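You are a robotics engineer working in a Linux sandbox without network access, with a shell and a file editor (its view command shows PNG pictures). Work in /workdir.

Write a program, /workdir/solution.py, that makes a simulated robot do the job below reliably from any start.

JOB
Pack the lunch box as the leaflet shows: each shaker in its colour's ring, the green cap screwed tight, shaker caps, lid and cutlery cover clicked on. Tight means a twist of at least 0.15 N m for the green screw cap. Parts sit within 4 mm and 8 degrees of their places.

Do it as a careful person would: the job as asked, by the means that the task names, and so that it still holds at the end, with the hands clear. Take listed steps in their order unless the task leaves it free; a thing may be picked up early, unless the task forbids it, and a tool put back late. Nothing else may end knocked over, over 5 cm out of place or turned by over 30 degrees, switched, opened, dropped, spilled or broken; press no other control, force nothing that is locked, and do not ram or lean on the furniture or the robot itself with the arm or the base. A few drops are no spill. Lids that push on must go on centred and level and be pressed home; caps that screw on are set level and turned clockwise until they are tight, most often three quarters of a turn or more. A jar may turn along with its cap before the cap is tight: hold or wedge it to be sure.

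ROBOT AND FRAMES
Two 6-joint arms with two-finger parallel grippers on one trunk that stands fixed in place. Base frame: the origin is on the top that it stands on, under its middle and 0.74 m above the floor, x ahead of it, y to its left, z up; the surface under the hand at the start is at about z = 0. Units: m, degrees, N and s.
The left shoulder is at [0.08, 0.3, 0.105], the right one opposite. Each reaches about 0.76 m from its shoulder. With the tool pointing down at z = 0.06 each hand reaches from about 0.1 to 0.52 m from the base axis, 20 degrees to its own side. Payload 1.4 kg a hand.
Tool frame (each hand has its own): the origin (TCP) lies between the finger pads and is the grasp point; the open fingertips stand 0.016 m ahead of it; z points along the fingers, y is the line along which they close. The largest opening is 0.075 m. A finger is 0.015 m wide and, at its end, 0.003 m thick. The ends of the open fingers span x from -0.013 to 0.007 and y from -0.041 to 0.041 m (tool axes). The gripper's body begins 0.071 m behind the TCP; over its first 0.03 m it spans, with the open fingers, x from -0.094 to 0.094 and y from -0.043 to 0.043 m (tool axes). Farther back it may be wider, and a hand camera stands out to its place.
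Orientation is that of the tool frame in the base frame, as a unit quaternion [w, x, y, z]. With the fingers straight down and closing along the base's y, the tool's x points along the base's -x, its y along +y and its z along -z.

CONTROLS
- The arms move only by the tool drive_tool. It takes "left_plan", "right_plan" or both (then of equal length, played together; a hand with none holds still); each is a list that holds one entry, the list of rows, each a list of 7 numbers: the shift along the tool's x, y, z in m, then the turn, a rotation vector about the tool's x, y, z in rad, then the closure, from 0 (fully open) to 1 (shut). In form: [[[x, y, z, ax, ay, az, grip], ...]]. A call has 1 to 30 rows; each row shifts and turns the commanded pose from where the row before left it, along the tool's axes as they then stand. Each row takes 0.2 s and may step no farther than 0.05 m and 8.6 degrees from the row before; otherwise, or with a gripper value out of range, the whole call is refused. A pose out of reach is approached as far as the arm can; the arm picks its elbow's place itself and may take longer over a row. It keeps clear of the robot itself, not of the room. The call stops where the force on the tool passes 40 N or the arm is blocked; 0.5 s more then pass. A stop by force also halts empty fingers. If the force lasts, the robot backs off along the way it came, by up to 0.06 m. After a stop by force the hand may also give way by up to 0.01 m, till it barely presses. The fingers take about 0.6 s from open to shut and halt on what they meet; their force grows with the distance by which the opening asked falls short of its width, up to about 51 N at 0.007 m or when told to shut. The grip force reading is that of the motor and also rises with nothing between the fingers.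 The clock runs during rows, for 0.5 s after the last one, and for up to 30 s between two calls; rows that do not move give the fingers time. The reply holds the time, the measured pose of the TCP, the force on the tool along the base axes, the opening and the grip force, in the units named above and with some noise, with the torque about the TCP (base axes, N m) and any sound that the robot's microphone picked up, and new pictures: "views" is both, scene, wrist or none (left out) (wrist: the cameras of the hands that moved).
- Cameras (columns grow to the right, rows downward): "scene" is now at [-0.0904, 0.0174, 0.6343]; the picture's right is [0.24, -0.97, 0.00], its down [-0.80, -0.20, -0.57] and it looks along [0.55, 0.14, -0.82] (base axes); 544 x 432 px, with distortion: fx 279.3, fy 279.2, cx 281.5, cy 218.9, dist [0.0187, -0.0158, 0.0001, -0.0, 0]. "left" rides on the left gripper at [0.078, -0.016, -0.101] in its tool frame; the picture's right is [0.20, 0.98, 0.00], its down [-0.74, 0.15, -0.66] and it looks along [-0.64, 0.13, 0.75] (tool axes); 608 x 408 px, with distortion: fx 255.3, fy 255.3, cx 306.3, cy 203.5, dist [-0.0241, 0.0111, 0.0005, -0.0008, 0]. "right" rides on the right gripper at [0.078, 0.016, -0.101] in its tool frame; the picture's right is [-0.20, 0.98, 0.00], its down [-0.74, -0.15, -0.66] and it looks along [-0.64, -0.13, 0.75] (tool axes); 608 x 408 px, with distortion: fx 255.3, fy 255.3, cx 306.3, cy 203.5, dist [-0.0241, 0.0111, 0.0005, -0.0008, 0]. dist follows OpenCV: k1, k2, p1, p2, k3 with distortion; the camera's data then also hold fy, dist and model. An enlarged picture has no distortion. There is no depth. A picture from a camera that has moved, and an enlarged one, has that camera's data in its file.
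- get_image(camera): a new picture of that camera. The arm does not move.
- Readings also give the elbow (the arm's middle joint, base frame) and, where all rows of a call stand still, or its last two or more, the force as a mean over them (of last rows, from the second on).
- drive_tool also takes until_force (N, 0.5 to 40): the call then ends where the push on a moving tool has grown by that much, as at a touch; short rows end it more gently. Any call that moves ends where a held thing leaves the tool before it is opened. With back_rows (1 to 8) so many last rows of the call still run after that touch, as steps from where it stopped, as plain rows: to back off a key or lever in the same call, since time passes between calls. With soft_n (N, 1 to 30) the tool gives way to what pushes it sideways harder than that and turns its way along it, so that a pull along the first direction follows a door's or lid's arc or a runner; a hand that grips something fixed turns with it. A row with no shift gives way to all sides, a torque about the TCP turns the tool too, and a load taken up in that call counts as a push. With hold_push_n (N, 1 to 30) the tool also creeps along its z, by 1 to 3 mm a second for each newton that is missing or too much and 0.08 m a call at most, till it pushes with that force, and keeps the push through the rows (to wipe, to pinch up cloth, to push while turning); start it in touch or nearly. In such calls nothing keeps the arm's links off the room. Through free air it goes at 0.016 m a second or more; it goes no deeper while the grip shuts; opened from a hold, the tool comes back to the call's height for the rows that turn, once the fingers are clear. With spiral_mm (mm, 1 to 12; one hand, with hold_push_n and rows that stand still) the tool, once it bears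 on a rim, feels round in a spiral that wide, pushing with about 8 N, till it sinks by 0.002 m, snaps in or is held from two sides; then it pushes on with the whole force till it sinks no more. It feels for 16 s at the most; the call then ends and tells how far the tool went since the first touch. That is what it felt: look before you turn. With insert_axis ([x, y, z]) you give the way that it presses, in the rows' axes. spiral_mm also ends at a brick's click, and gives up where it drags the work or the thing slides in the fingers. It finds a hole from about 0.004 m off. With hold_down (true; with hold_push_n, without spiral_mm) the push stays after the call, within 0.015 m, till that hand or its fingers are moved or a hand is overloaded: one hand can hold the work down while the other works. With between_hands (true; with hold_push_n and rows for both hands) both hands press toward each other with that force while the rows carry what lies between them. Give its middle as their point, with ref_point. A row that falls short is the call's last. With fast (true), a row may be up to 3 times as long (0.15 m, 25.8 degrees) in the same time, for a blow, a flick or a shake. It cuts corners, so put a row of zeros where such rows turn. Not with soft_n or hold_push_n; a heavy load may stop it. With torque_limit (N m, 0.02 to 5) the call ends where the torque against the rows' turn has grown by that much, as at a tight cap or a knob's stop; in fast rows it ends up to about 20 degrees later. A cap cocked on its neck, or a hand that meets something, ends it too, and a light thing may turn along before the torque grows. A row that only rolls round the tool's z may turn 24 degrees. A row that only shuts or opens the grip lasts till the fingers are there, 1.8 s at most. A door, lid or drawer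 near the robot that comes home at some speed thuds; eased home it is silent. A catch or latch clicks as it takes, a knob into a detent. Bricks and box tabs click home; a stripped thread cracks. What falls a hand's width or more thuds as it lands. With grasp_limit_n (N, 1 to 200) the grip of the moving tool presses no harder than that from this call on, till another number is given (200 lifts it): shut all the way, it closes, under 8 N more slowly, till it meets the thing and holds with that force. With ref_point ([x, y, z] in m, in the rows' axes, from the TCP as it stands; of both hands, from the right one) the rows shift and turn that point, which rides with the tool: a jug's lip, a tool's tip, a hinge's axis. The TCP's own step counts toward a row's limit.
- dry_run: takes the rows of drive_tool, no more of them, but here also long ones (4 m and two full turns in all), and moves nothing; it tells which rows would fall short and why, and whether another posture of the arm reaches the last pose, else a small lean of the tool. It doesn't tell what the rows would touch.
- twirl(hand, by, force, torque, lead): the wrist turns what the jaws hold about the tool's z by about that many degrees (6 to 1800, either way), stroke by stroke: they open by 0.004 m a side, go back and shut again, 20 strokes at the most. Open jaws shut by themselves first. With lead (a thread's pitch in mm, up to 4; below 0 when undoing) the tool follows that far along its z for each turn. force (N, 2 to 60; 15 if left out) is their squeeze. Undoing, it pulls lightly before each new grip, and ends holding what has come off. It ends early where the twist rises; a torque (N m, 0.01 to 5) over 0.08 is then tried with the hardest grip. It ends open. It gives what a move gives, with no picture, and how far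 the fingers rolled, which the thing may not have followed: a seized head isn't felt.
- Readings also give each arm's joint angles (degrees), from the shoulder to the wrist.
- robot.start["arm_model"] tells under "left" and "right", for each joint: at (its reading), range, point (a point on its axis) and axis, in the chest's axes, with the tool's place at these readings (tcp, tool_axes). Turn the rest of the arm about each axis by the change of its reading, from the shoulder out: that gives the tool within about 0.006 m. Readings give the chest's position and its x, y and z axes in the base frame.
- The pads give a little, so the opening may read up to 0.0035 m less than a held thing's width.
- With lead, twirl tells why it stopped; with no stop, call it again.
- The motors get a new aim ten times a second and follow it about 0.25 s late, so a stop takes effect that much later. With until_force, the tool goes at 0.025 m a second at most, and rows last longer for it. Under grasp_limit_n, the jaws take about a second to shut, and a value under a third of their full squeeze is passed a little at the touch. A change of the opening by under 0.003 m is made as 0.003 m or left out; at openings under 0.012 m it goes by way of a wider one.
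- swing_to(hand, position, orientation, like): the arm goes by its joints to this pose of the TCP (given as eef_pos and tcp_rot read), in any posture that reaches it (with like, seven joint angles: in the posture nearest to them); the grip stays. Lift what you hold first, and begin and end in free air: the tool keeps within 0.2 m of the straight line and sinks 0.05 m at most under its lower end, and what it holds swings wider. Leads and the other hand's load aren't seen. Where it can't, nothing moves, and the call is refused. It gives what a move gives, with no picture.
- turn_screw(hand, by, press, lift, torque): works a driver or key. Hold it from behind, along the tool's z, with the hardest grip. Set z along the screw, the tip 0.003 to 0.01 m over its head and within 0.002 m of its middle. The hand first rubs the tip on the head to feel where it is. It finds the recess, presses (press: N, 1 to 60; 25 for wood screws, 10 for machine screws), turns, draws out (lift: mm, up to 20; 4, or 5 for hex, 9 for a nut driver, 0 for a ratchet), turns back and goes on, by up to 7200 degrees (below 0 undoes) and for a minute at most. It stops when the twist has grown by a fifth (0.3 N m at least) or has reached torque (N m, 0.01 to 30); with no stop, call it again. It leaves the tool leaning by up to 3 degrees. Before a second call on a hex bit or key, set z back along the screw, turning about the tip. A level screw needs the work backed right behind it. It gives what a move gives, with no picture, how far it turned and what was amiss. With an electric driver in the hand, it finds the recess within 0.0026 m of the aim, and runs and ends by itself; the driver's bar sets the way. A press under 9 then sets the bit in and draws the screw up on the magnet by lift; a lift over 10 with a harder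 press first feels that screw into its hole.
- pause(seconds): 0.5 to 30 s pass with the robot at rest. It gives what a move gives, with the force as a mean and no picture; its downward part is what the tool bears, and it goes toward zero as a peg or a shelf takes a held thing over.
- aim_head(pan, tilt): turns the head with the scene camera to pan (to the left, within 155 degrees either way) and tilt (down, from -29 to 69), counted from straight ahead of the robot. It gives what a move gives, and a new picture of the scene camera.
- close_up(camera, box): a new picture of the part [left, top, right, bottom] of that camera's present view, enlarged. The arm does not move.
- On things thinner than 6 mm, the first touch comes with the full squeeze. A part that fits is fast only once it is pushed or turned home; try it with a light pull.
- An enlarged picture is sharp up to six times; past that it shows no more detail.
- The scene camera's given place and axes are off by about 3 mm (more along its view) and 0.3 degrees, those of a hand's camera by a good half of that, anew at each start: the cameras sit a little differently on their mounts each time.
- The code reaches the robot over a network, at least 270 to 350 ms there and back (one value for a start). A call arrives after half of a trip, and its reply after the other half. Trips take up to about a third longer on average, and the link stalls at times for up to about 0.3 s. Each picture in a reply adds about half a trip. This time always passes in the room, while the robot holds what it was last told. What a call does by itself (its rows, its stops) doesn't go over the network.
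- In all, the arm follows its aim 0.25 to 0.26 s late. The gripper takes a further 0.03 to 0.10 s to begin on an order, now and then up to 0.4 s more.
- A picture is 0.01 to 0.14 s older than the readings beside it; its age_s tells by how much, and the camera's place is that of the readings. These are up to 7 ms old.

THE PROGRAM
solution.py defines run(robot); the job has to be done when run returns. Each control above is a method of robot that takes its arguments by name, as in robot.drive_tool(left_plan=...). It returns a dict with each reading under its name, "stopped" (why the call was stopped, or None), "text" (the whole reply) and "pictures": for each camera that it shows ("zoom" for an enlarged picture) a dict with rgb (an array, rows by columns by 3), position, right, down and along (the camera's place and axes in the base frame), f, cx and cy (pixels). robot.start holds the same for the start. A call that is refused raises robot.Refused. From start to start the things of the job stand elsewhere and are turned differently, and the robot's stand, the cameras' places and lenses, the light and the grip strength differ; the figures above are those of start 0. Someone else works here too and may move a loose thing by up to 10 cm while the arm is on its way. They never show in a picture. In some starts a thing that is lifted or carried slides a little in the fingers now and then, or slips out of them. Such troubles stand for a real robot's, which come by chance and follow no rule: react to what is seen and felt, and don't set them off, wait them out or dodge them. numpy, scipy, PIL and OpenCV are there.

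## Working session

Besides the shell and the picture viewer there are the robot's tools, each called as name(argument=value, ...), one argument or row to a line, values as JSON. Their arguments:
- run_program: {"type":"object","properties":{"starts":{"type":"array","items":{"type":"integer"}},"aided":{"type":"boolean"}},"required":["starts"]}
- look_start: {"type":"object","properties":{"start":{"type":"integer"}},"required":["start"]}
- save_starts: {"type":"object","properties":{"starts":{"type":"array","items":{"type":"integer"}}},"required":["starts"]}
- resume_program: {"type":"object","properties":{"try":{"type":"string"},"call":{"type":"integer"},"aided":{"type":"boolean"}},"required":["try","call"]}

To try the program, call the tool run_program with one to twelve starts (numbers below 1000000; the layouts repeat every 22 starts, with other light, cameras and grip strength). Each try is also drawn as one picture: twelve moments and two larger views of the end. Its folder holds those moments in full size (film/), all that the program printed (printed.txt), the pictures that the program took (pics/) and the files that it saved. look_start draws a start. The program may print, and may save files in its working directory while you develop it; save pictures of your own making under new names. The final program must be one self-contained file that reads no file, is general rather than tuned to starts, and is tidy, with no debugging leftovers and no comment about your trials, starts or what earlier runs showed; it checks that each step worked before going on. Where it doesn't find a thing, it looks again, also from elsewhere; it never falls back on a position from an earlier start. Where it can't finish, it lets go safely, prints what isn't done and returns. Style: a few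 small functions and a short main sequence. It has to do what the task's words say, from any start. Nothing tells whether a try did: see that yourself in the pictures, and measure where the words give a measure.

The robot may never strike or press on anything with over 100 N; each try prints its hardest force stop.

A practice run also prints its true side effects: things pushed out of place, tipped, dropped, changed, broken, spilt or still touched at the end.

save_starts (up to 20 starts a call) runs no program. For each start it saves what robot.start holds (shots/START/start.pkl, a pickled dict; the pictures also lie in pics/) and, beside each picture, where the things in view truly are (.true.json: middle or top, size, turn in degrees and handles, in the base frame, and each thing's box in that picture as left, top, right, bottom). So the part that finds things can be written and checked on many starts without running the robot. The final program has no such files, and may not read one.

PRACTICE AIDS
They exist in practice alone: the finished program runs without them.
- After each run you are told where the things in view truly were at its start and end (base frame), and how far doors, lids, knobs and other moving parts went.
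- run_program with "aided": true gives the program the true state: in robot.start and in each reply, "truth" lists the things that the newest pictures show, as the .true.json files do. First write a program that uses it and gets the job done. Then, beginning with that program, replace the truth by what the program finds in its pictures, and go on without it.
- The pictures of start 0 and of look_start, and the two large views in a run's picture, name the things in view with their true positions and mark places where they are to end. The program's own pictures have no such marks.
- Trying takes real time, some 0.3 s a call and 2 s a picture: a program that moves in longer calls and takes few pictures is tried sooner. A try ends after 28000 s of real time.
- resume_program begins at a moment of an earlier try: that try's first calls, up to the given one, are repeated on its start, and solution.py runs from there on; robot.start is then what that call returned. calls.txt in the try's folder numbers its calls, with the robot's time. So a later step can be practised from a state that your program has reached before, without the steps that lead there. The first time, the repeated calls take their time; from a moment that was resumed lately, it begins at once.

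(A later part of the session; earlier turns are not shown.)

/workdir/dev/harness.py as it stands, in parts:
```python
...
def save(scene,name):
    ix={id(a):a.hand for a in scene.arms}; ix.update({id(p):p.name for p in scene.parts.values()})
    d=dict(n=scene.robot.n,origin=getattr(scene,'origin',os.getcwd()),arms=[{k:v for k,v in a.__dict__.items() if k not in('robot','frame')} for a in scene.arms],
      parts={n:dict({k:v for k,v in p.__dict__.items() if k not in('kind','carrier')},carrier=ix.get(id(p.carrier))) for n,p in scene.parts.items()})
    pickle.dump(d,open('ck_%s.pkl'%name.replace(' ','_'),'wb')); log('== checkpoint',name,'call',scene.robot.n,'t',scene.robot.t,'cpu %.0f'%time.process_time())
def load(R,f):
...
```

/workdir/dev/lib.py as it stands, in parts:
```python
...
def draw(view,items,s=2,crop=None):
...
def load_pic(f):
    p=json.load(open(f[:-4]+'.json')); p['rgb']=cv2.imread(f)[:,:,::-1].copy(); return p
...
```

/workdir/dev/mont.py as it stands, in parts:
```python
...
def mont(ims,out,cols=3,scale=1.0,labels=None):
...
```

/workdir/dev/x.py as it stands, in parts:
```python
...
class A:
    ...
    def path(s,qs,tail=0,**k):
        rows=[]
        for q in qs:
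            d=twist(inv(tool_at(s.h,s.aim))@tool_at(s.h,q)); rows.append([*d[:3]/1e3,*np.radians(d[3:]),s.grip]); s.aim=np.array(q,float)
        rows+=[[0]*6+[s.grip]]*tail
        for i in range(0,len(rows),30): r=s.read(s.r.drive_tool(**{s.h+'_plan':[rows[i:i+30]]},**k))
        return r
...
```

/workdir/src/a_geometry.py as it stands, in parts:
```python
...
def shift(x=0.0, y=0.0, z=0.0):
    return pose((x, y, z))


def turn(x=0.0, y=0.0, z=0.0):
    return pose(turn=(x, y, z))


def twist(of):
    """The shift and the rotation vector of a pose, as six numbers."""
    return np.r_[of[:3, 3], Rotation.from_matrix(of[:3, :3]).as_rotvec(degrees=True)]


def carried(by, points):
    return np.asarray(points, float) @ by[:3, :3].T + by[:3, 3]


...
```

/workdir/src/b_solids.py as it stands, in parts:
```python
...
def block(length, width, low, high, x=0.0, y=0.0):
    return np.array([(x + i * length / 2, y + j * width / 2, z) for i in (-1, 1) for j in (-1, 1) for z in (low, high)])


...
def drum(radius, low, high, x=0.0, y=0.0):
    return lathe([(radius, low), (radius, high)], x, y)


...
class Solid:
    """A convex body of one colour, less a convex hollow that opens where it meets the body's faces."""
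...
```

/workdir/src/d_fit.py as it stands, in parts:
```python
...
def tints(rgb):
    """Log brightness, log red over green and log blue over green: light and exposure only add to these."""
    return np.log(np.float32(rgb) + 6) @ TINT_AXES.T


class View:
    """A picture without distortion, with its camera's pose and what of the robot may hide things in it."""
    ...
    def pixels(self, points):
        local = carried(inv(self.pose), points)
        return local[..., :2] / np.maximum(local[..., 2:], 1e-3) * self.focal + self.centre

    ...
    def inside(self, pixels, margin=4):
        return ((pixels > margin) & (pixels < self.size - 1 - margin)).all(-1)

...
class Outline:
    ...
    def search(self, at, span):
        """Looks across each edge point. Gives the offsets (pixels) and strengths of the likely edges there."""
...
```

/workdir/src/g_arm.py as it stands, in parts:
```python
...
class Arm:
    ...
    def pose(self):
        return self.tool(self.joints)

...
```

resume_program(
  try="012_start1",
  call=72,
)

```text
start 1: the program ran to its end; ended at 536 s after 105 calls; force stops 0; side effects: none; picture: runs/013_start1/film.png
truly, at the start (base frame, m): lunch box middle [0.306, 0.266, 0.021], turned -87.0 degrees; long divider middle [0.487, 0.261, 0.024], turned -100.0 degrees; short divider middle [0.443, 0.268, 0.024], turned -100.0 degrees; ice pack middle [0.302, -0.003, 0.018], turned -110.0 degrees; frittata square middle [0.251, 0.101, 0.015], turned 41.0 degrees; frittata square middle [0.355, -0.144, 0.015], turned -114.0 degrees; orange tomato middle [0.418, 0.142, 0.012], turned -32.0 degrees; orange tomato middle [0.484, 0.101, 0.018], turned -19.0 degrees; orange tomato middle [0.375, -0.027, 0.018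], turned -167.0 degrees; dressing pot middle [0.086, 0.125, 0.022], turned 34.0 degrees; salt shaker middle [0.285, -0.127, 0.022], turned 106.0 degrees; pepper shaker middle [0.183, 0.112, 0.022], turned -82.0 degrees; travel fork middle [0.411, 0.468, 0.016], turned -91.0 degrees; travel spoon middle [0.464, 0.467, 0.016], turned -91.0 degrees; green screw cap middle [0.135, -0.139, 0.008], turned 99.0 degrees; white shaker cap middle [0.539, -0.104, 0.006], turned -162.0 degrees
truly, at the end (base frame, m): lunch box middle [0.306, 0.266, 0.021], turned -87.0 degrees; long divider middle [0.487, 0.261, 0.024], turned -100.0 degrees; short divider middle [0.443, 0.268, 0.024], turned -100.0 degrees; ice pack middle [0.302, -0.003, 0.018], turned -110.0 degrees; frittata square middle [0.251, 0.101, 0.015], turned 41.0 degrees; frittata square middle [0.355, -0.144, 0.015], turned -114.0 degrees; orange tomato middle [0.418, 0.142, 0.012], turned -32.0 degrees; orange tomato middle [0.484, 0.101, 0.018], turned -19.0 degrees; orange tomato middle [0.375, -0.027, 0.018], turned -167.0 degrees; dressing pot middle [0.086, 0.125, 0.022], turned 34.0 degrees; salt shaker middle [0.285, -0.127, 0.022], turned 106.0 degrees; pepper shaker middle [0.183, 0.112, 0.022], turned -82.0 degrees; travel fork middle [0.411, 0.468, 0.016], turned -91.0 degrees; travel spoon middle [0.464, 0.467, 0.016], turned -91.0 degrees; green screw cap middle [0.135, -0.139, 0.008], turned 99.0 degrees; white shaker cap middle [0.539, -0.104, 0.006], turned -162.0 degrees
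calls 177 t 535.5 cpu 5
```

```bash
cd /workdir; cat runs/013_start1/log.txt | tr '\n' ';' | cut -c1-1500; cat > tmp/v1.py <<'E'
import sys; sys.path.insert(0,'/workdir/dev')
from lib import *
def views(f='runs/013_start1/views.pkl'):
    out={}
    for n,a,d in pickle.load(open(f,'rb')):
        v=View.__new__(View); v.__dict__.update(d); v.tint=cv2.GaussianBlur(tints(v.rgb),(0,0),0.7); out.setdefault(n,(a,[]))[1].append(v)
    return out
if __name__=='__main__':
    D=views(); ims=[np.uint8(255*(v.rgb/255)**0.7) for n in sys.argv[2:] for v in D[n][1]]; mont(ims,'tmp/a.png',3,float(sys.argv[1]))
E
python3 tmp/v1.py 0.85 rib+x rib+y rings seats
```

```text
rib+x -95 0 [1240.9 1240.9] [608 410];rib+x 0 0 [1181. 1181.] [608 410];rib+x 95 0 [1300.6 1300.6] [608 410];rib+y -95 0 [1218.9 1218.9] [608 410];rib+y 0 0 [1383.1 1383.1] [608 410];rib+y 95 0 [1208.8 1208.8] [608 410];rings -95 0 [614.7 614.7] [608 410];rings 0 0 [866.7 866.7] [608 410];rings 95 0 [638.1 638.1] [608 410];seats -95 0 [719.3 719.3] [608 410];seats 0 0 [990.1 990.1] [608 410];seats 95 0 [719.3 719.3] [608 410];lid -95 0 [354.7 354.7] [608 410];lid 0 0 [340.2 340.2] [608 410];lid 95 0 [344.3 344.3] [608 410];cover -95 35 [445. 445.] [608 410];cover 0 35 [520.9 520.9] [608 410];cover 95 35 [751.2 751.2] [608 410];spoon -95 0 [624.9 624.9] [608 410];spoon 0 0 [852.3 852.3] [608 410];spoon 95 0 [693.6 693.6] [608 410];fork -95 0 [635.5 635.5] [608 410];fork 0 0 [748.2 748.2] [608 410];fork 95 0 [677.8 677.8] [608 410];pepper shaker -95 0 [1371.2 1371.2] [608 410];pepper shaker 0 0 [1382.1 1382.1] [608 410];pepper shaker 95 0 [1371.2 1371.2] [608 410];pot -95 0 [1058.5 1058.5] [608 410];pot 0 0 [1074.2 1074.2] [608 410];pot 95 0 [1062.6 1062.6] [608 410];salt shaker -95 0 [1352.3 1352.3] [608 410];salt shaker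 0 0 [1344.9 1344.9] [608 410];salt shaker 95 0 [1335.4 1335.4] [608 410];green cap -95 0 [1268.6 1268.6] [608 410];green cap 95 0 [1267.7 1267.7] [608 410];black cap -95 0 [1518. 1518.] [608 410];black cap 0 0 [1532.6 1532.6] [608 410];black cap 95 0 [1532.1 1532.1] [608 410];notchL -95 0 [1533.9 1533.9] [608 410];notchL 0 0 [1533.9 1533.9] [608 410];notchL 95
```

View /workdir/tmp/a.png

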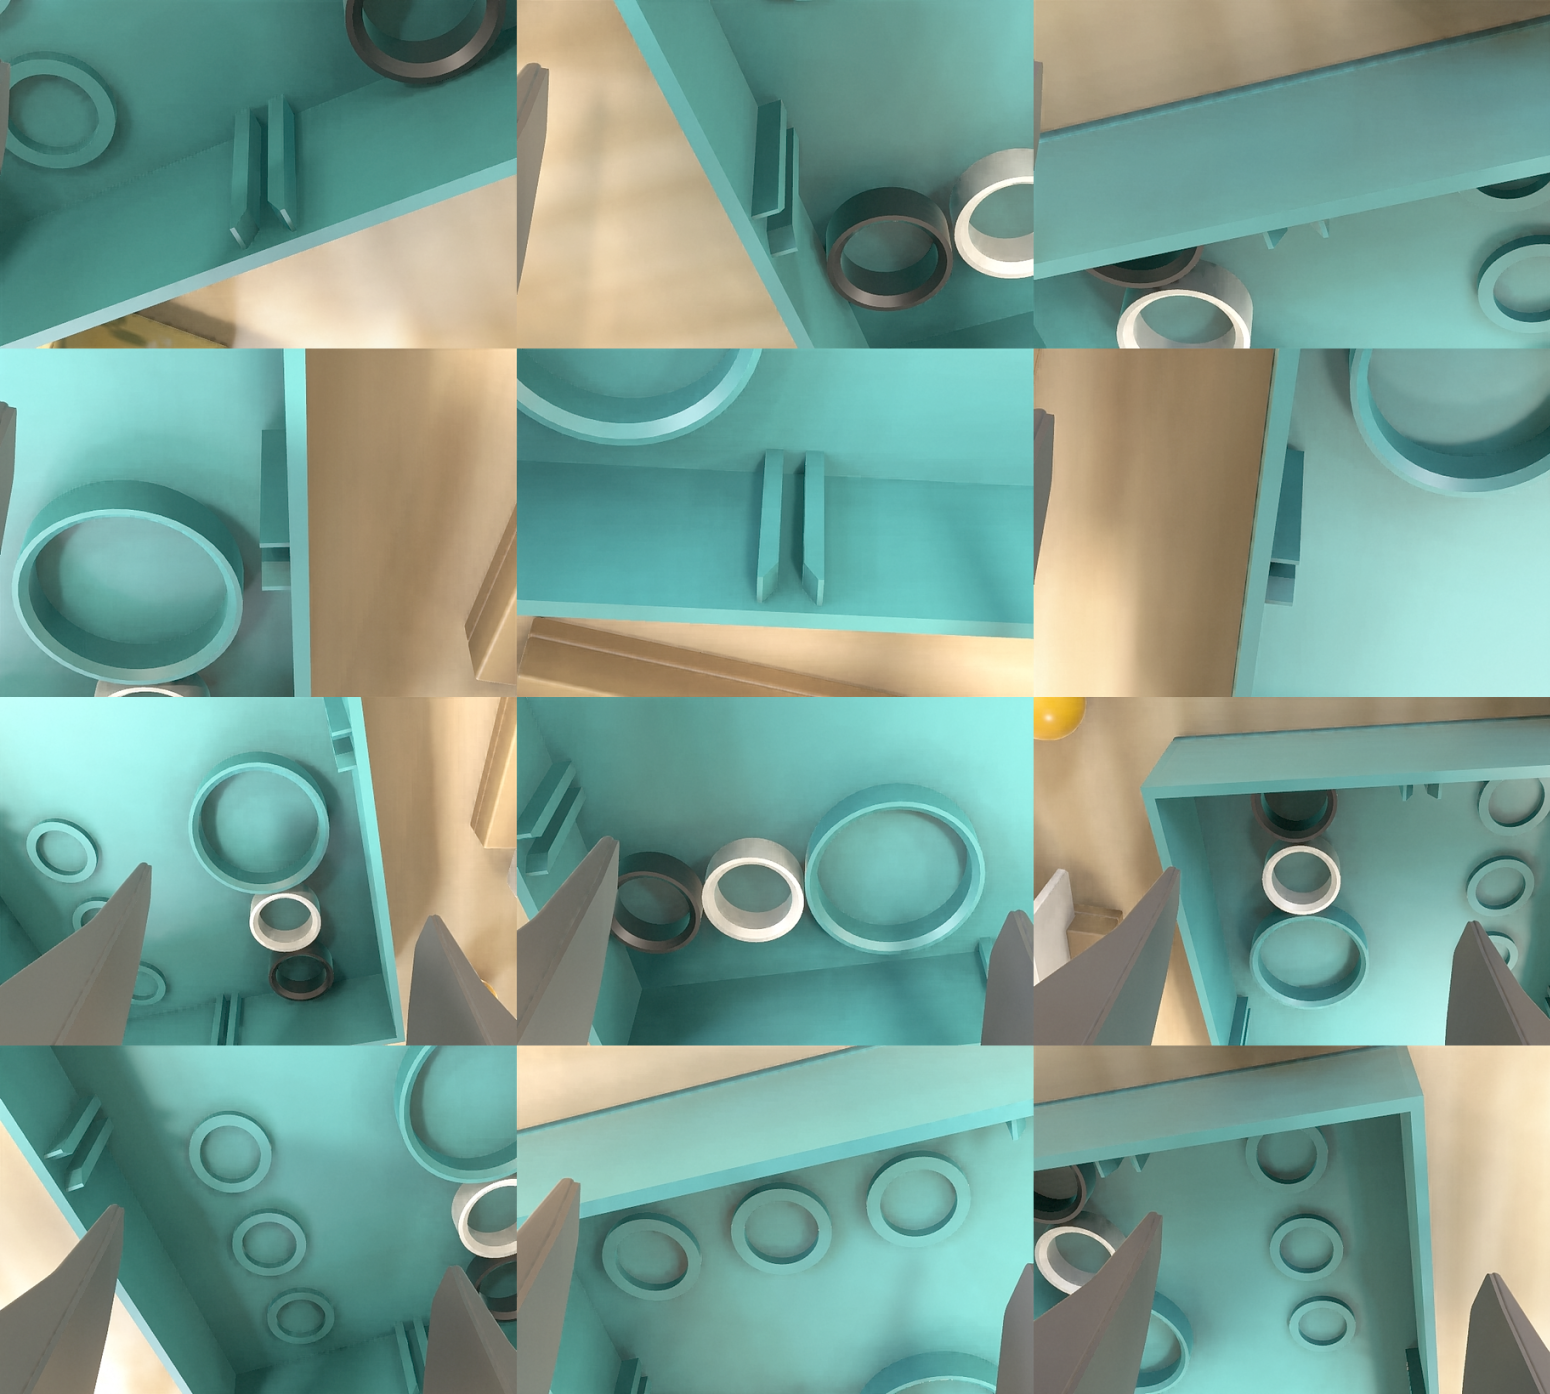

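```bash
cd /workdir; python3 tmp/v1.py 0.8 lid cover spoon fork notchL; cp tmp/a.png tmp/b.png; python3 tmp/v1.py 0.7 'pepper shaker' pot 'salt shaker' 'black cap' notchS 'green cap'
```

```text
(no output)
```

View /workdir/tmp/b.png

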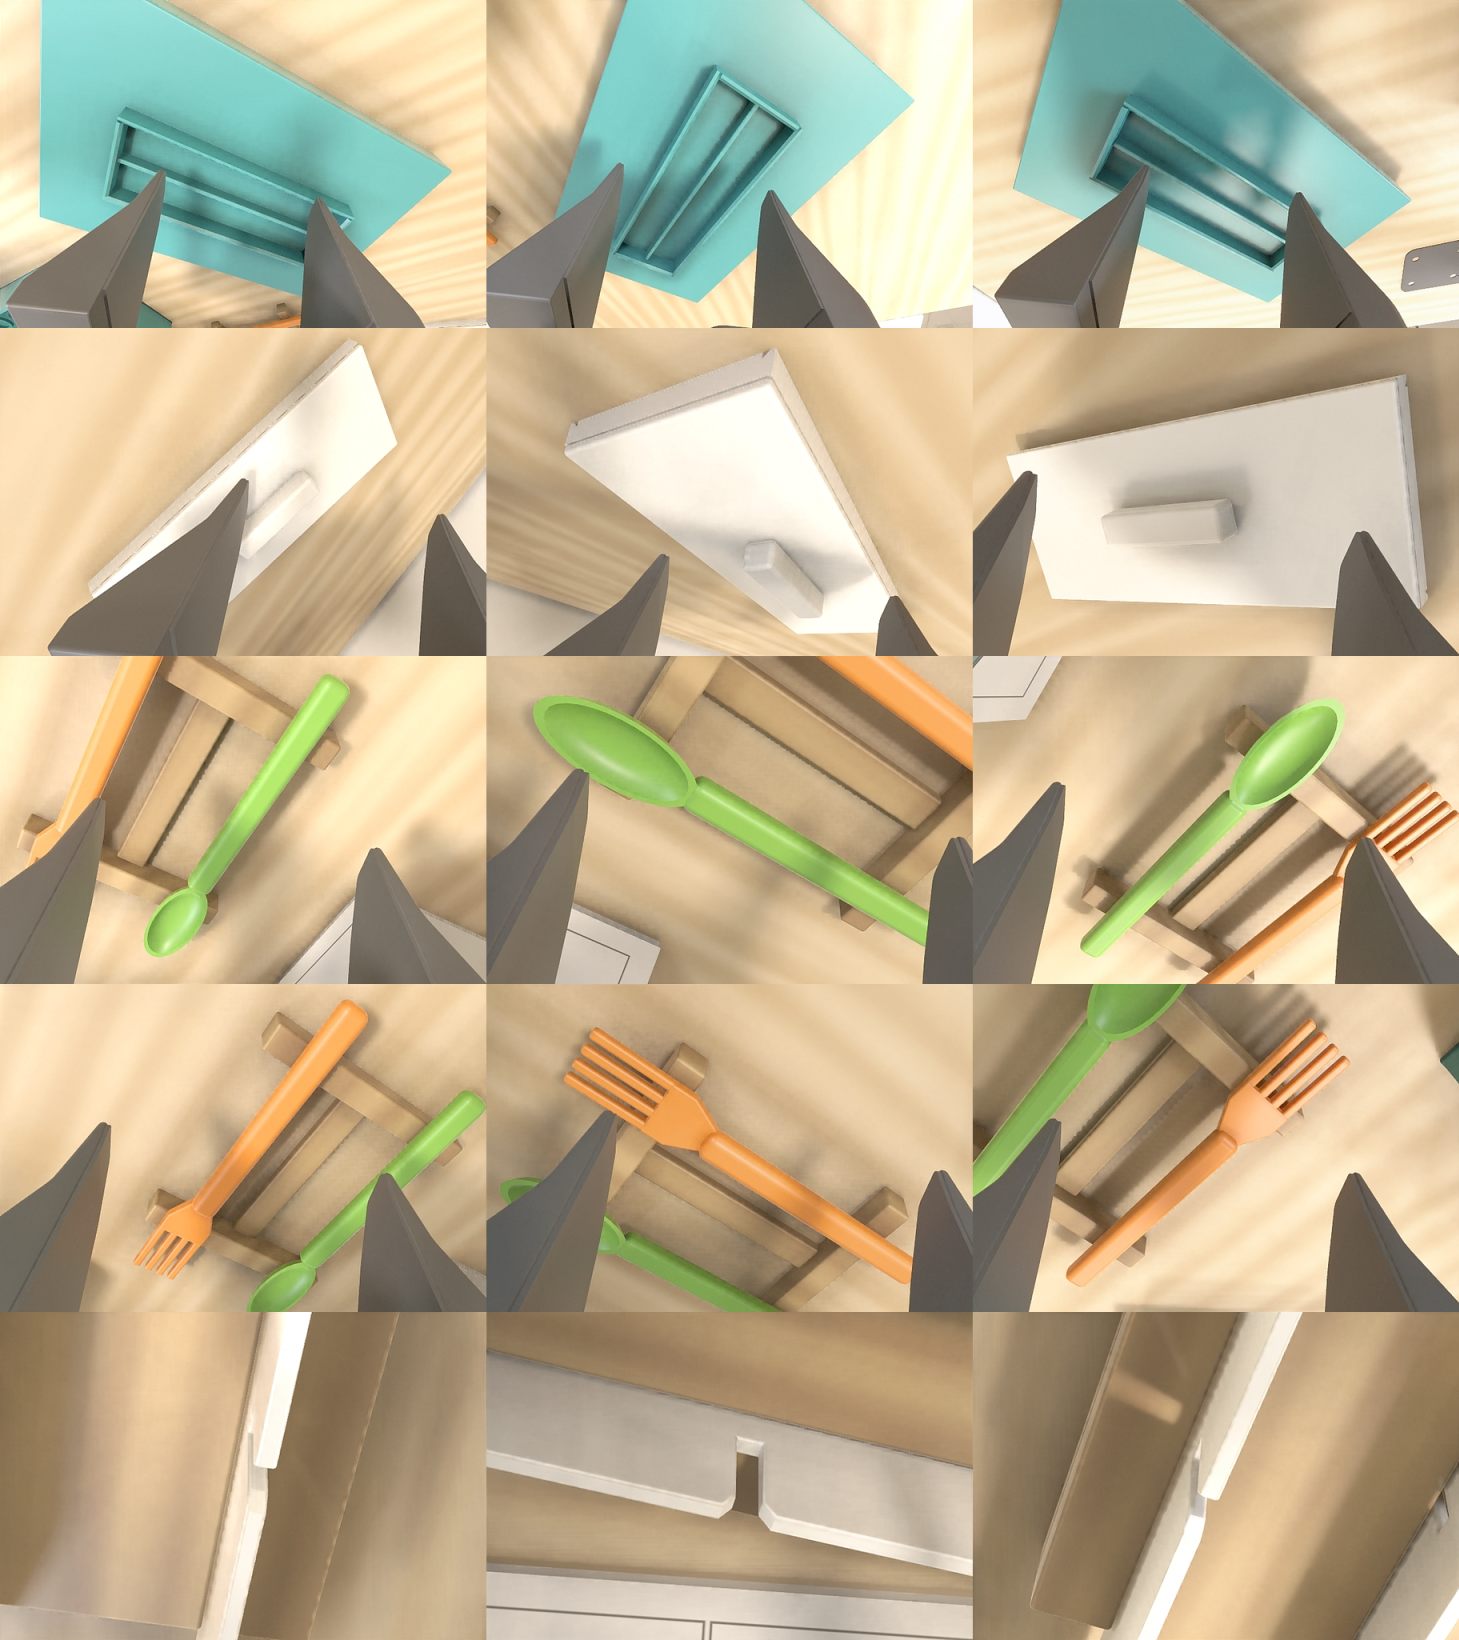

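View /workdir/tmp/a.png

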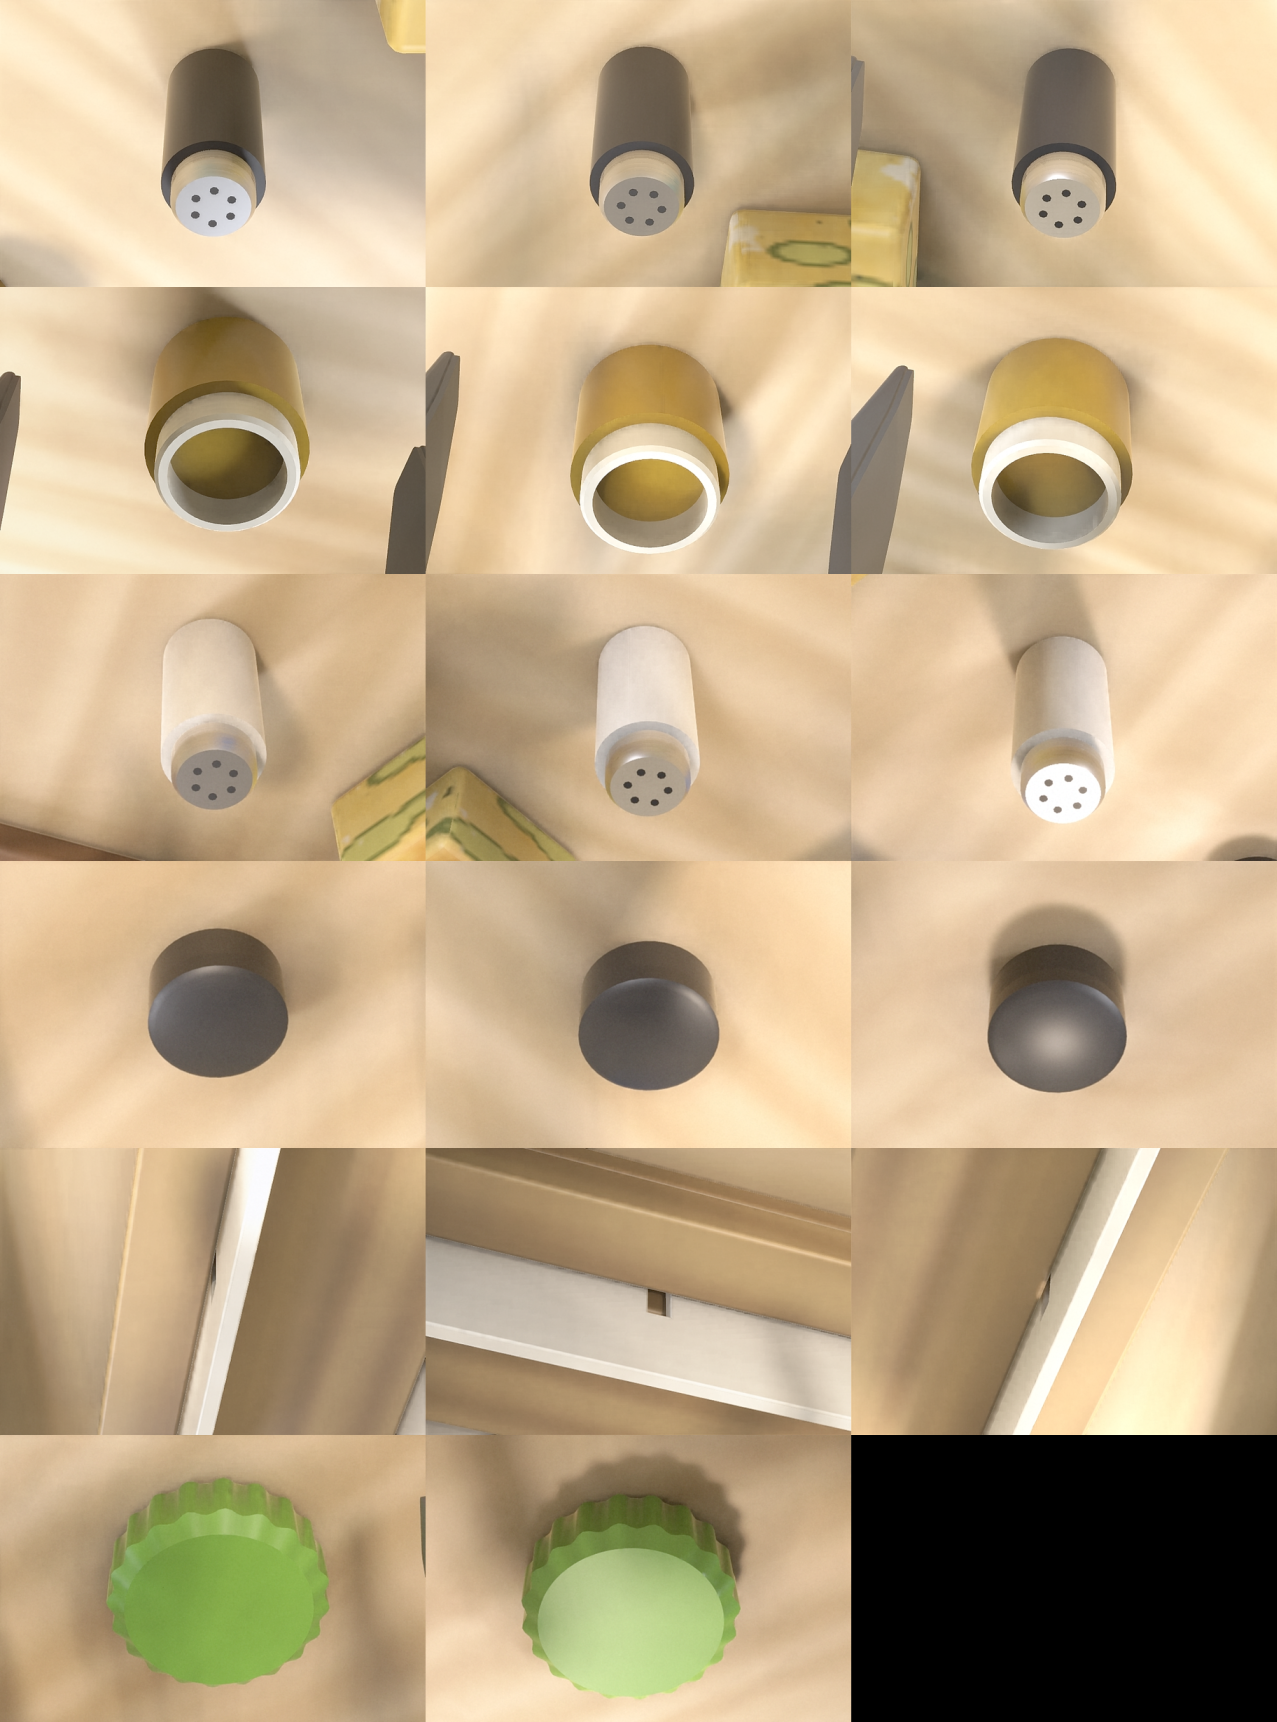

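```bash
cd /workdir; cat > tmp/v2.py <<'E'
import sys; sys.path.insert(0,'/workdir/tmp')
from v1 import *
from scipy.optimize import minimize
from scipy.ndimage import maximum_filter
D=views()
for n in D:
    for v in D[n][1]:
        t=cv2.GaussianBlur(tints(v.rgb),(0,0),1.0); v.gx=cv2.Sobel(t,cv2.CV_32F,1,0); v.gy=cv2.Sobel(t,cv2.CV_32F,0,1)
def score(V,P,Tn):
    s=0
    for v in V:
        p=v.pixels(P); t=v.pixels(P+0.05*Tn)-p; t/=norm(t,axis=-1,keepdims=True); p=np.float32(p)
        gx,gy=(cv2.remap(g,p[...,0],p[...,1],cv2.INTER_LINEAR) for g in (v.gx,v.gy))
        a=norm(gx*t[...,1:]-gy*t[...,:1],axis=-1); b=norm(gx*t[...,:1]+gy*t[...,1:],axis=-1)
        s=s+np.sqrt(np.maximum(a-b,0)+0.01).mean(-1)
    return s/len(V)
A=np.radians(np.arange(0,360,3)); C=np.c_[np.cos(A),np.sin(A),0*A]; Tn=np.c_[-np.sin(A),np.cos(A),0*A]
def circ(V,at,rz): return score(V,carried(at,np.array([C*r+(0,0,z) for r,z in rz])),Tn@at[:3,:3].T)
def peaks(V,at,rs,zs,k=8):
    M=np.array([circ(V,at,[(r,z) for r in rs]) for z in zs]); m=(M==maximum_filter(M,(9,9))); I=np.argwhere(m); I=I[np.argsort(-M[m])[:k]]
    return [(round(float(rs[j]),2),round(float(zs[i]),2),round(float(M[i,j]),2)) for i,j in I]
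if __name__=='__main__':
  for n,kind,R,Z in (('pepper shaker',PEPPER,(5,11),(-2,46)),('salt shaker',SALT,(5,11),(-2,46)),('pot',POT,(13,21),(-2,46)),('black cap',BLACK_CAP,(8,13),(-2,14)),('green cap',GREEN_CAP,(16,23),(-2,17))):
    at,V=D[n]; f=Fit(V,kind.solids,at,(3,3,0,0,0,0),3); at=f.pose
    rs,zs=np.arange(*R,.1),np.arange(*Z,.1)
    for it in range(2):
        pk=peaks(V,at,rs,zs); r=minimize(lambda x:-circ(V,at@shift(*x),[p[:2] for p in pk[:3]]).mean(),[0,0],method='Nelder-Mead',options=dict(initial_simplex=[[0,0],[.3,0],[0,.3]],xatol=.02)); at=at@shift(*r.x)
    print(n,round(f.score,2),(at-f.pose)[:2,3],pk)
  at,V=D['rings']; V=V+D['seats'][1]+D['rib+x'][1]+D['rib+y'][1]
  f=Fit(V,BOX.solids[:1],at,(3,3,1,.5,.5,1),3); print('box',twist(inv(at)@f.pose),f.score); at=f.pose; np.save('tmp/boxpose.npy',at)
  for x,y,r,z in ((29,35.75,23.5,13),(67,35.75,13.5,16),(95,35.75,13.5,16),(22.75,-35.75,12,6),(55.75,-35.75,12,6),(88.75,-35.75,12,6)):
    W=[v for v in V if v.inside(v.pixels(carried(at,(x,y,z))),30)]
    G=[(dx,dy,rr,zz) for dx in np.arange(-3,3.1,.4) for dy in np.arange(-1.2,1.3,.4) for rr in np.arange(r-2,r+1.6,.4) for zz in np.arange(z-3,z+3,.5)]
    s=np.concatenate([score(W,carried(at,np.array([C*g[2]+(x+g[0],y+g[1],g[3]) for g in G[i:i+2000]])),Tn@at[:3,:3].T) for i in range(0,len(G),2000)]); g=np.array(G[s.argmax()])
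    g=minimize(lambda g:-circ(W,at@shift(x+g[0],y+g[1]),[g[2:]])[0],g,method='Nelder-Mead',options=dict(initial_simplex=g+np.r_[np.zeros((1,4)),.2*np.eye(4)],xatol=.02)).x
    print(len(W),(g+(x,y,0,0)).round(2),peaks(W,at@shift(x+g[0],y+g[1]),np.arange(r-5,r+2,.1),np.arange(1,z+3,.1),6))
E
python3 tmp/v2.py
```

```text
pepper shaker 0.66 [-0.11 -0.09] [(8.3, 35.7, 0.61), (9.2, 37.4, 0.6), (10.1, 35.1, 0.58), (8.4, 38.0, 0.5), (7.1, 42.3, 0.48), (9.0, 39.6, 0.46), (9.9, -1.3, 0.44), (10.0, 0.3, 0.43)]
salt shaker 0.72 [ 0.15 -0.01] [(7.0, 42.5, 0.63), (8.1, 40.9, 0.5), (10.1, 0.3, 0.46), (10.1, 35.6, 0.46), (8.7, 39.8, 0.44), (8.0, 38.4, 0.41), (8.1, 35.8, 0.38), (9.3, 37.7, 0.36)]
pot 0.16 [ 0.15 -0.24] [(18.8, 40.5, 0.51), (18.2, 38.3, 0.49), (15.2, 37.5, 0.48), (17.5, 34.3, 0.47), (16.7, 45.6, 0.47), (14.9, 36.3, 0.47), (15.2, 45.9, 0.46), (19.5, 42.0, 0.46)]
black cap 0.97 [-0.01 -0.08] [(11.8, 11.4, 1.15), (11.8, 0.3, 0.65), (11.9, 5.7, 0.28), (11.9, 4.7, 0.27), (11.8, 6.4, 0.27), (11.8, 2.8, 0.27), (11.8, 3.8, 0.27), (8.6, 8.2, 0.23)]
green cap 0.47 [0.1  0.36] [(18.6, 16.2, 0.76), (21.8, 12.5, 0.53), (22.0, 2.1, 0.41), (20.7, -0.7, 0.36), (22.2, 8.1, 0.33), (22.6, 5.6, 0.31), (22.4, 6.2, 0.3), (19.9, 9.4, 0.24)]
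box [-0.11 -0.08 -0.74 -0.53 -0.31 -0.07] 0.6742354868970976
7 [27.75 36.64 21.98 10.05] [(22.0, 10.0, 0.65), (23.2, 12.7, 0.63), (25.0, 5.7, 0.46), (24.4, 6.7, 0.45), (19.5, 4.9, 0.45), (20.2, 4.1, 0.44)]
4 [66.42 36.48 13.49 13.47] [(13.5, 13.5, 1.1), (12.7, 14.8, 1.08), (10.4, 11.5, 0.87), (11.7, 9.9, 0.81), (8.5, 6.4, 0.78), (9.4, 5.1, 0.76)]
5 [95.08 36.55 13.11 12.91] [(13.1, 12.9, 0.79), (11.4, 10.7, 0.67), (14.6, 11.2, 0.56), (9.4, 13.0, 0.53), (9.0, 5.4, 0.5), (10.1, 17.5, 0.49)]
5 [ 21.84 -35.71  10.73   4.22] [(10.7, 4.2, 0.8), (11.6, 2.9, 0.77), (10.7, 1.2, 0.74), (9.0, 6.9, 0.73), (9.9, 2.6, 0.72), (12.1, 6.8, 0.68)]
5 [ 55.5  -35.88  10.69   4.24] [(10.7, 4.3, 0.79), (9.8, 2.7, 0.74), (11.5, 3.0, 0.74), (10.7, 1.3, 0.7), (8.8, 6.9, 0.69), (12.3, 6.9, 0.65)]
7 [ 90.1  -36.55  10.38   6.47] [(10.4, 6.4, 0.57), (12.1, 3.9, 0.51), (9.1, 4.0, 0.49), (9.6, 4.8, 0.48), (10.7, 3.0, 0.46), (11.3, 2.1, 0.45)]
```

```bash
cd /workdir; python3 - <<'E'
import glob,json
S={}
for f in glob.glob('shots/*/pics/*.true.json'):
    d=json.load(open(f))
    for t in (d if isinstance(d,list) else d.get('things',d.get('truth'))):
        if t.get('tilt',0)==0: S.setdefault(t['name'],set()).add((tuple(t['size']),tuple(t.get('foot_top_z',()))))
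for k,v in S.items(): print(k,list(v)[:4])
E
cat > tmp/v3.py <<'E'
import sys; sys.path.insert(0,'/workdir/tmp')
from v2 import *
def nm(f,x,s): x=np.array(x,float); return minimize(f,x,method='Nelder-Mead',options=dict(initial_simplex=x+np.r_[np.zeros((1,len(x))),s*np.eye(len(x))],xatol=.01,fatol=1e-4)).x
def show(v,at,rz,s=1):
    im=np.uint8(255*(v.rgb/255)**0.8).copy()
    for r,z in rz:
        for p in v.pixels(carried(at,(C*r+(0,0,z))[::3])): cv2.circle(im,(int(p[0]*16),int(p[1]*16)),14,(255,0,0),-1,cv2.LINE_AA,4)
    c=v.pixels(carried(at,(0,0,np.mean([z for r,z in rz])))); return cv2.getRectSubPix(im,(380,380),tuple(map(float,c)))
ims=[]
for n,rz in (('pepper shaker',[(10,0),(10,35),(8.2,35),(7,43)]),('salt shaker',[(10,0),(10,35),(8.2,35),(7,43)]),('pot',[(20,0),(20,34),(17,34),(16,44),(14,44)]),('black cap',[(11.8,0),(11.8,11)])):
    at,V=D[n]; rz=np.array(rz,float); G=np.mgrid[-5:5.1:.25,-5:5.1:.25].reshape(2,-1).T; P=np.vstack([C*r+(0,0,z) for r,z in rz]); ats=[]
    for v in V:
        s=score([v],carried(at,P[None]+np.c_[G,0*G[:,0]][:,None]),np.tile(Tn,(len(rz),1))@at[:3,:3].T); ats.append(at@shift(*G[s.argmax()]))
    for it in range(4):
        ats=[a@shift(*nm(lambda x:-circ([v],a@shift(*x),rz).mean(),[0,0],.2)) for v,a in zip(V,ats)]
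        for k in range(len(rz)):
            G2=np.mgrid[-.8:.81:.05,-1.5:1.6:.1].reshape(2,-1).T*(1,k>0)+rz[k]; rz[k]=G2[sum(circ([v],a,G2) for v,a in zip(V,ats)).argmax()]
    print(n,rz.tolist(),[(a-at)[:2,3].round(2) for a in ats]); ims+=[show(v,a,rz) for v,a in zip(V,ats)]
mont(ims,'tmp/a.png',6,0.7)
E
python3 tmp/v3.py
```

```text
lunch box [((0.226, 0.146, 0.042), (0.0, 0.042))]
long divider [((0.219, 0.003, 0.036), (0.006, 0.042))]
short divider [((0.139, 0.003, 0.036), (0.006, 0.042))]
ice pack [((0.092, 0.046, 0.036), (0.0, 0.036))]
frittata square [((0.043, 0.043, 0.03), (0.006, 0.036)), ((0.043, 0.043, 0.03), (0.0, 0.03))]
orange tomato [((0.024, 0.024, 0.024), (0.0, 0.024)), ((0.024, 0.024, 0.024), (0.006, 0.03))]
dressing pot [((0.04, 0.04, 0.044), (0.0, 0.044))]
salt shaker [((0.02, 0.02, 0.043), (0.0, 0.043))]
pepper shaker [((0.02, 0.02, 0.043), (0.0, 0.043))]
travel fork [((0.135, 0.02, 0.008), (0.012, 0.02))]
travel spoon [((0.135, 0.02, 0.008), (0.012, 0.02))]
green screw cap [((0.043, 0.043, 0.015), (0.0, 0.015))]
white shaker cap [((0.024, 0.024, 0.012), (0.0, 0.012))]
black shaker cap [((0.024, 0.024, 0.012), (0.0, 0.012))]
pepper shaker [[10.200000000000001, 0.0], [10.1, 35.300000000000004], [8.149999999999999, 35.4], [7.05, 42.3]] [array([ 0.46, -1.13]), array([ 0.73, -0.11]), array([-0.  , -0.07])]
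salt shaker [[9.75, 0.0], [10.05, 35.9], [8.1, 36.2], [7.0, 42.8]] [array([-0.04,  0.89]), array([-0.19,  0.6 ]), array([0.75, 0.3 ])]
pot [[20.0, 0.0], [20.35, 34.4], [17.45, 34.6], [17.35, 43.6], [14.2, 44.6]] [array([ 2.48, -4.46]), array([ 4.56, -4.38]), array([ 4.92, -2.47])]
black cap [[11.850000000000001, 0.0], [11.850000000000001, 11.0]] [array([0.94, 1.39]), array([0.75, 1.81]), array([0.38, 1.58])]
```

View /workdir/tmp/a.png

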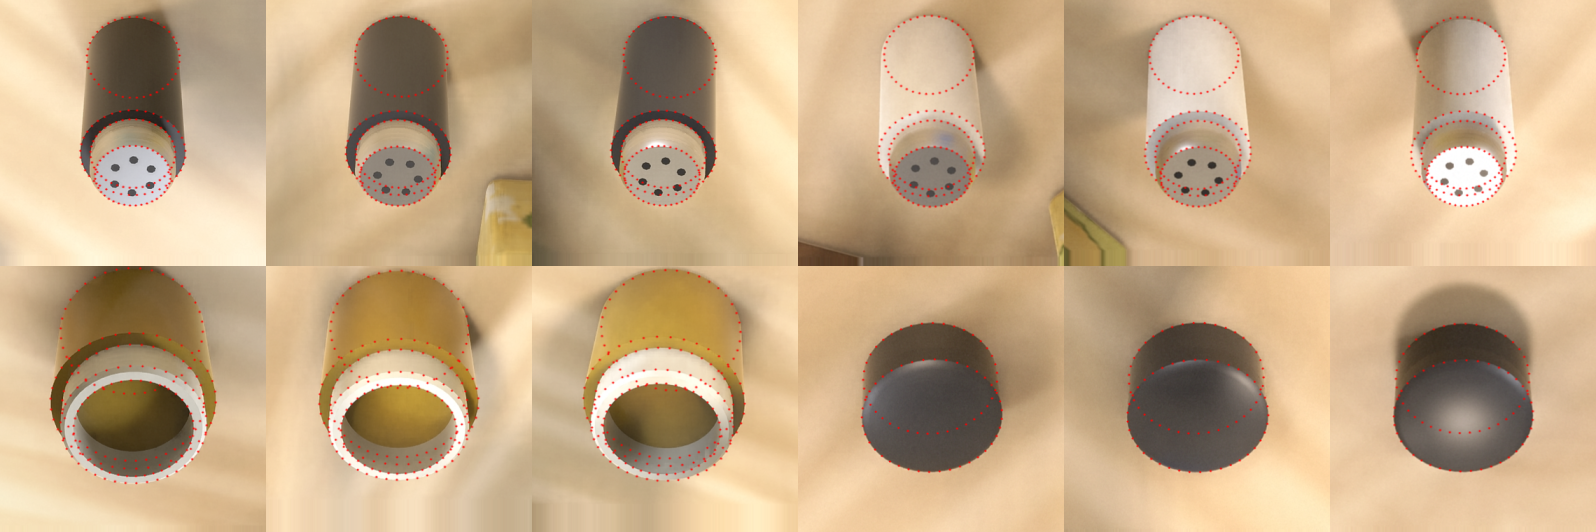

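```bash
cd /workdir; cat > tmp/v4.py <<'E'
import sys; sys.path.insert(0,'/workdir/tmp')
from v2 import *
def nm(f,x,s): x=np.array(x,float); return minimize(f,x,method='Nelder-Mead',options=dict(initial_simplex=x+np.r_[np.zeros((1,len(x))),s*np.eye(len(x))],xatol=.01,fatol=1e-4)).x
V=[]
for st,b in ((0,(305,249,-97)),(4,(323,-131,-89)),(8,None)):
    if b is None: continue
    for f in sorted(glob.glob('runs/007_start%d/pics/*.png'%st))[3:]:
        if 'scene' in f: continue
        v=View(load_pic(f)); hand='left' if 'left' in f else 'right'
        mount=pose((78,-16*SIDE[hand],-101))
        F=search([v],BOX,0,np.array(b[:2]),50)
        if not F: continue
        ft=Fit([v],BOX.solids,F[0][1],(10,10,10,4,4,3),12); ft=Fit([v],BOX.solids[:1],ft.pose,(3,3,3,1,1,1),3)
        if ft.score>0.6 and ft.doubt[:3].max()<0.3:
            v.pose=inv(ft.pose)@v.pose; t=cv2.GaussianBlur(tints(v.rgb),(0,0),0.6); v.gx=cv2.Sobel(t,cv2.CV_32F,1,0); v.gy=cv2.Sobel(t,cv2.CV_32F,0,1); V.append(v)
print(len(V))
def rect(V,o,u,w,size,s=8):
    X,Y=np.meshgrid(np.arange(size[0]*s)/s,np.arange(size[1]*s)/s); P=np.array(o)+X[...,None]*u+Y[...,None]*w
    ims=[cv2.remap(norm(np.dstack([v.gx,v.gy]),axis=2)**.5,*np.float32(v.pixels(P)).transpose(2,0,1),cv2.INTER_LINEAR) for v in V]; m=np.mean(ims,0); m=np.uint8(np.clip((m-m.min())/(np.percentile(m,99.5)-m.min()),0,1)*255); return cv2.cvtColor(m,cv2.COLOR_GRAY2RGB)
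I=np.eye(4)
for x,y,r,z in ((27.7,36,23.5,13),(66.4,36,13.5,13),(95,36,13.5,13),(22.75,-35.75,12,6),(55.75,-35.75,12,6),(88.75,-35.75,12,6)):
    W=[v for v in V if v.inside(v.pixels((x,y,z)),30)]; rz=np.array([(r,z),(r-3,z-(2 if r>12 else 0))]); c=np.array([x,y],float)
    for it in range(3):
        c=nm(lambda c:-circ(W,shift(*c),rz).mean(),c,.5)
        for k in range(2):
            G2=np.mgrid[-1:1.01:.1,-2:2.1:.2].reshape(2,-1).T+rz[k]; rz[k]=G2[circ(W,shift(*c),G2).argmax()]
    print(len(W),c,rz.tolist())
ims=[rect(V,(-10,-75,z),np.array([1,0,0]),np.array([0,1,0]),(125,150),5) for z in (6,14,33)]
mont(ims,'tmp/a.png',3,0.85)
E
python3 tmp/v4.py
```

```text
10
10 [29.36 35.87] [[23.5, 13.4], [20.6, 11.4]]
7 [67.19 35.76] [[14.1, 14.400000000000002], [10.1, 12.400000000000002]]
7 [95.61 36.29] [[13.2, 13.8], [10.4, 11.0]]
10 [ 23.59 -37.21] [[10, 4], [8, 7]]
9 [ 57.01 -37.13] [[10, 3], [8, 6]]
7 [ 90.05 -37.41] [[10, 4], [8, 6]]
```

View /workdir/tmp/a.png

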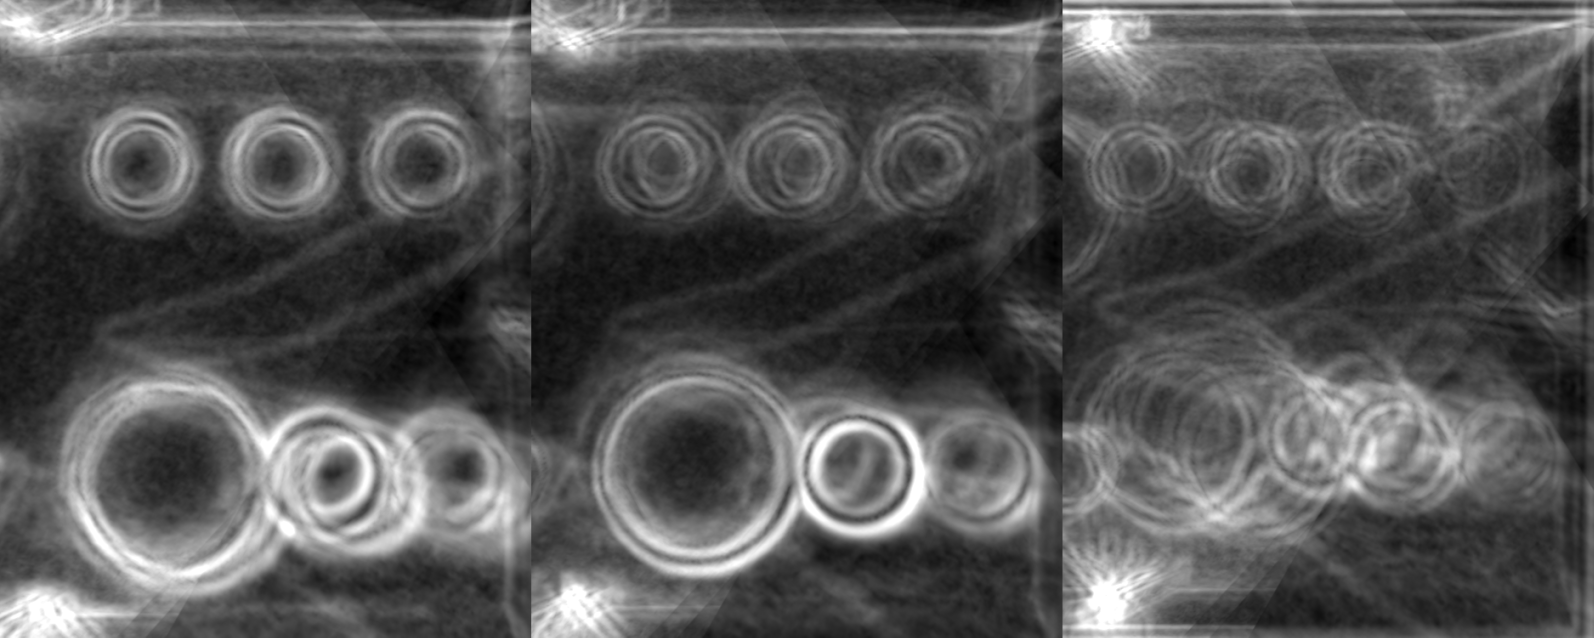

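```bash
cd /workdir; cat > tmp/v5.py <<'E'
import sys; sys.path.insert(0,'/workdir/tmp')
from v1 import *
D=views()
def tube(c,ro,ri,top,x,y,f): return Solid(c,drum(ro,f,top,x,y),drum(ri,f,top,x,y))
def box(w=3,f=3,px=28.5,sx=66.5,bx=95,y=35.75,pr=24,sr=14,ph=13,sh=13,ci=1,t0=22.75,td=33,ty=-35.75,tr=11,ti=8,th=5.5,rd=6,rh=33,ro=5,ri=2):
    S=[Solid('teal',block(226,146,0,42),block(226-2*w,146-2*w,f,42)),tube('teal',pr,pr-ci,ph,px,y,f),tube('white',sr,sr-ci,sh,sx,y,f),tube('black',sr,sr-ci,sh,bx,y,f)]
    S+=[tube('teal',tr,ti,th,t0+k*td,ty,f) for k in range(3)]
    for a,h in ((0,113-w),(90,73-w),(180,113-w),(270,73-w)):
        for s in (-1,1): S.append(Solid('teal',carried(turn(z=a),[(x,s*yy,z) for x in (h,h-rd) for yy,z in ((ri,f),(ro,f),(ri,rh-4),(ro,rh),(ro-.8,rh))])))
    return S
if __name__=='__main__':
    S=box(); at=D['rings'][0]; ims=[]
    for v in [D['rings'][1][0],D['rings'][1][2],D['seats'][1][0],D['seats'][1][2],D['rib+x'][1][0],D['rib+y'][1][1]]:
        f=Fit([v],S,at,(2,2,.5,.1,.1,.3),2,most=900); print(twist(inv(at)@f.pose),f.score); v.rgb=np.uint8(255*(v.rgb/255)**0.8)
        im=draw(v,[(S,f.pose)],s=2); ims.append(im)
    mont(ims,'tmp/a.png',2,0.7)
E
python3 tmp/v5.py
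```

```text
[-0.49  1.45  0.04 -0.05  0.   -0.21] 0.6503664023359408
[-0.41 -0.18 -0.79  0.    0.04 -0.14] 0.7507279962327875
[-1.39  1.66  1.9  -0.06 -0.03 -0.24] 0.6227477652088569
[-0.13 -0.58  0.15 -0.02 -0.09 -0.03] 0.5933376748061309
[ 0.21  0.99 -1.05 -0.16 -0.32  0.05] 0.8376558405801741
[-0.22  0.14 -1.35  0.21  0.09 -0.05] 0.8235839610083624
```

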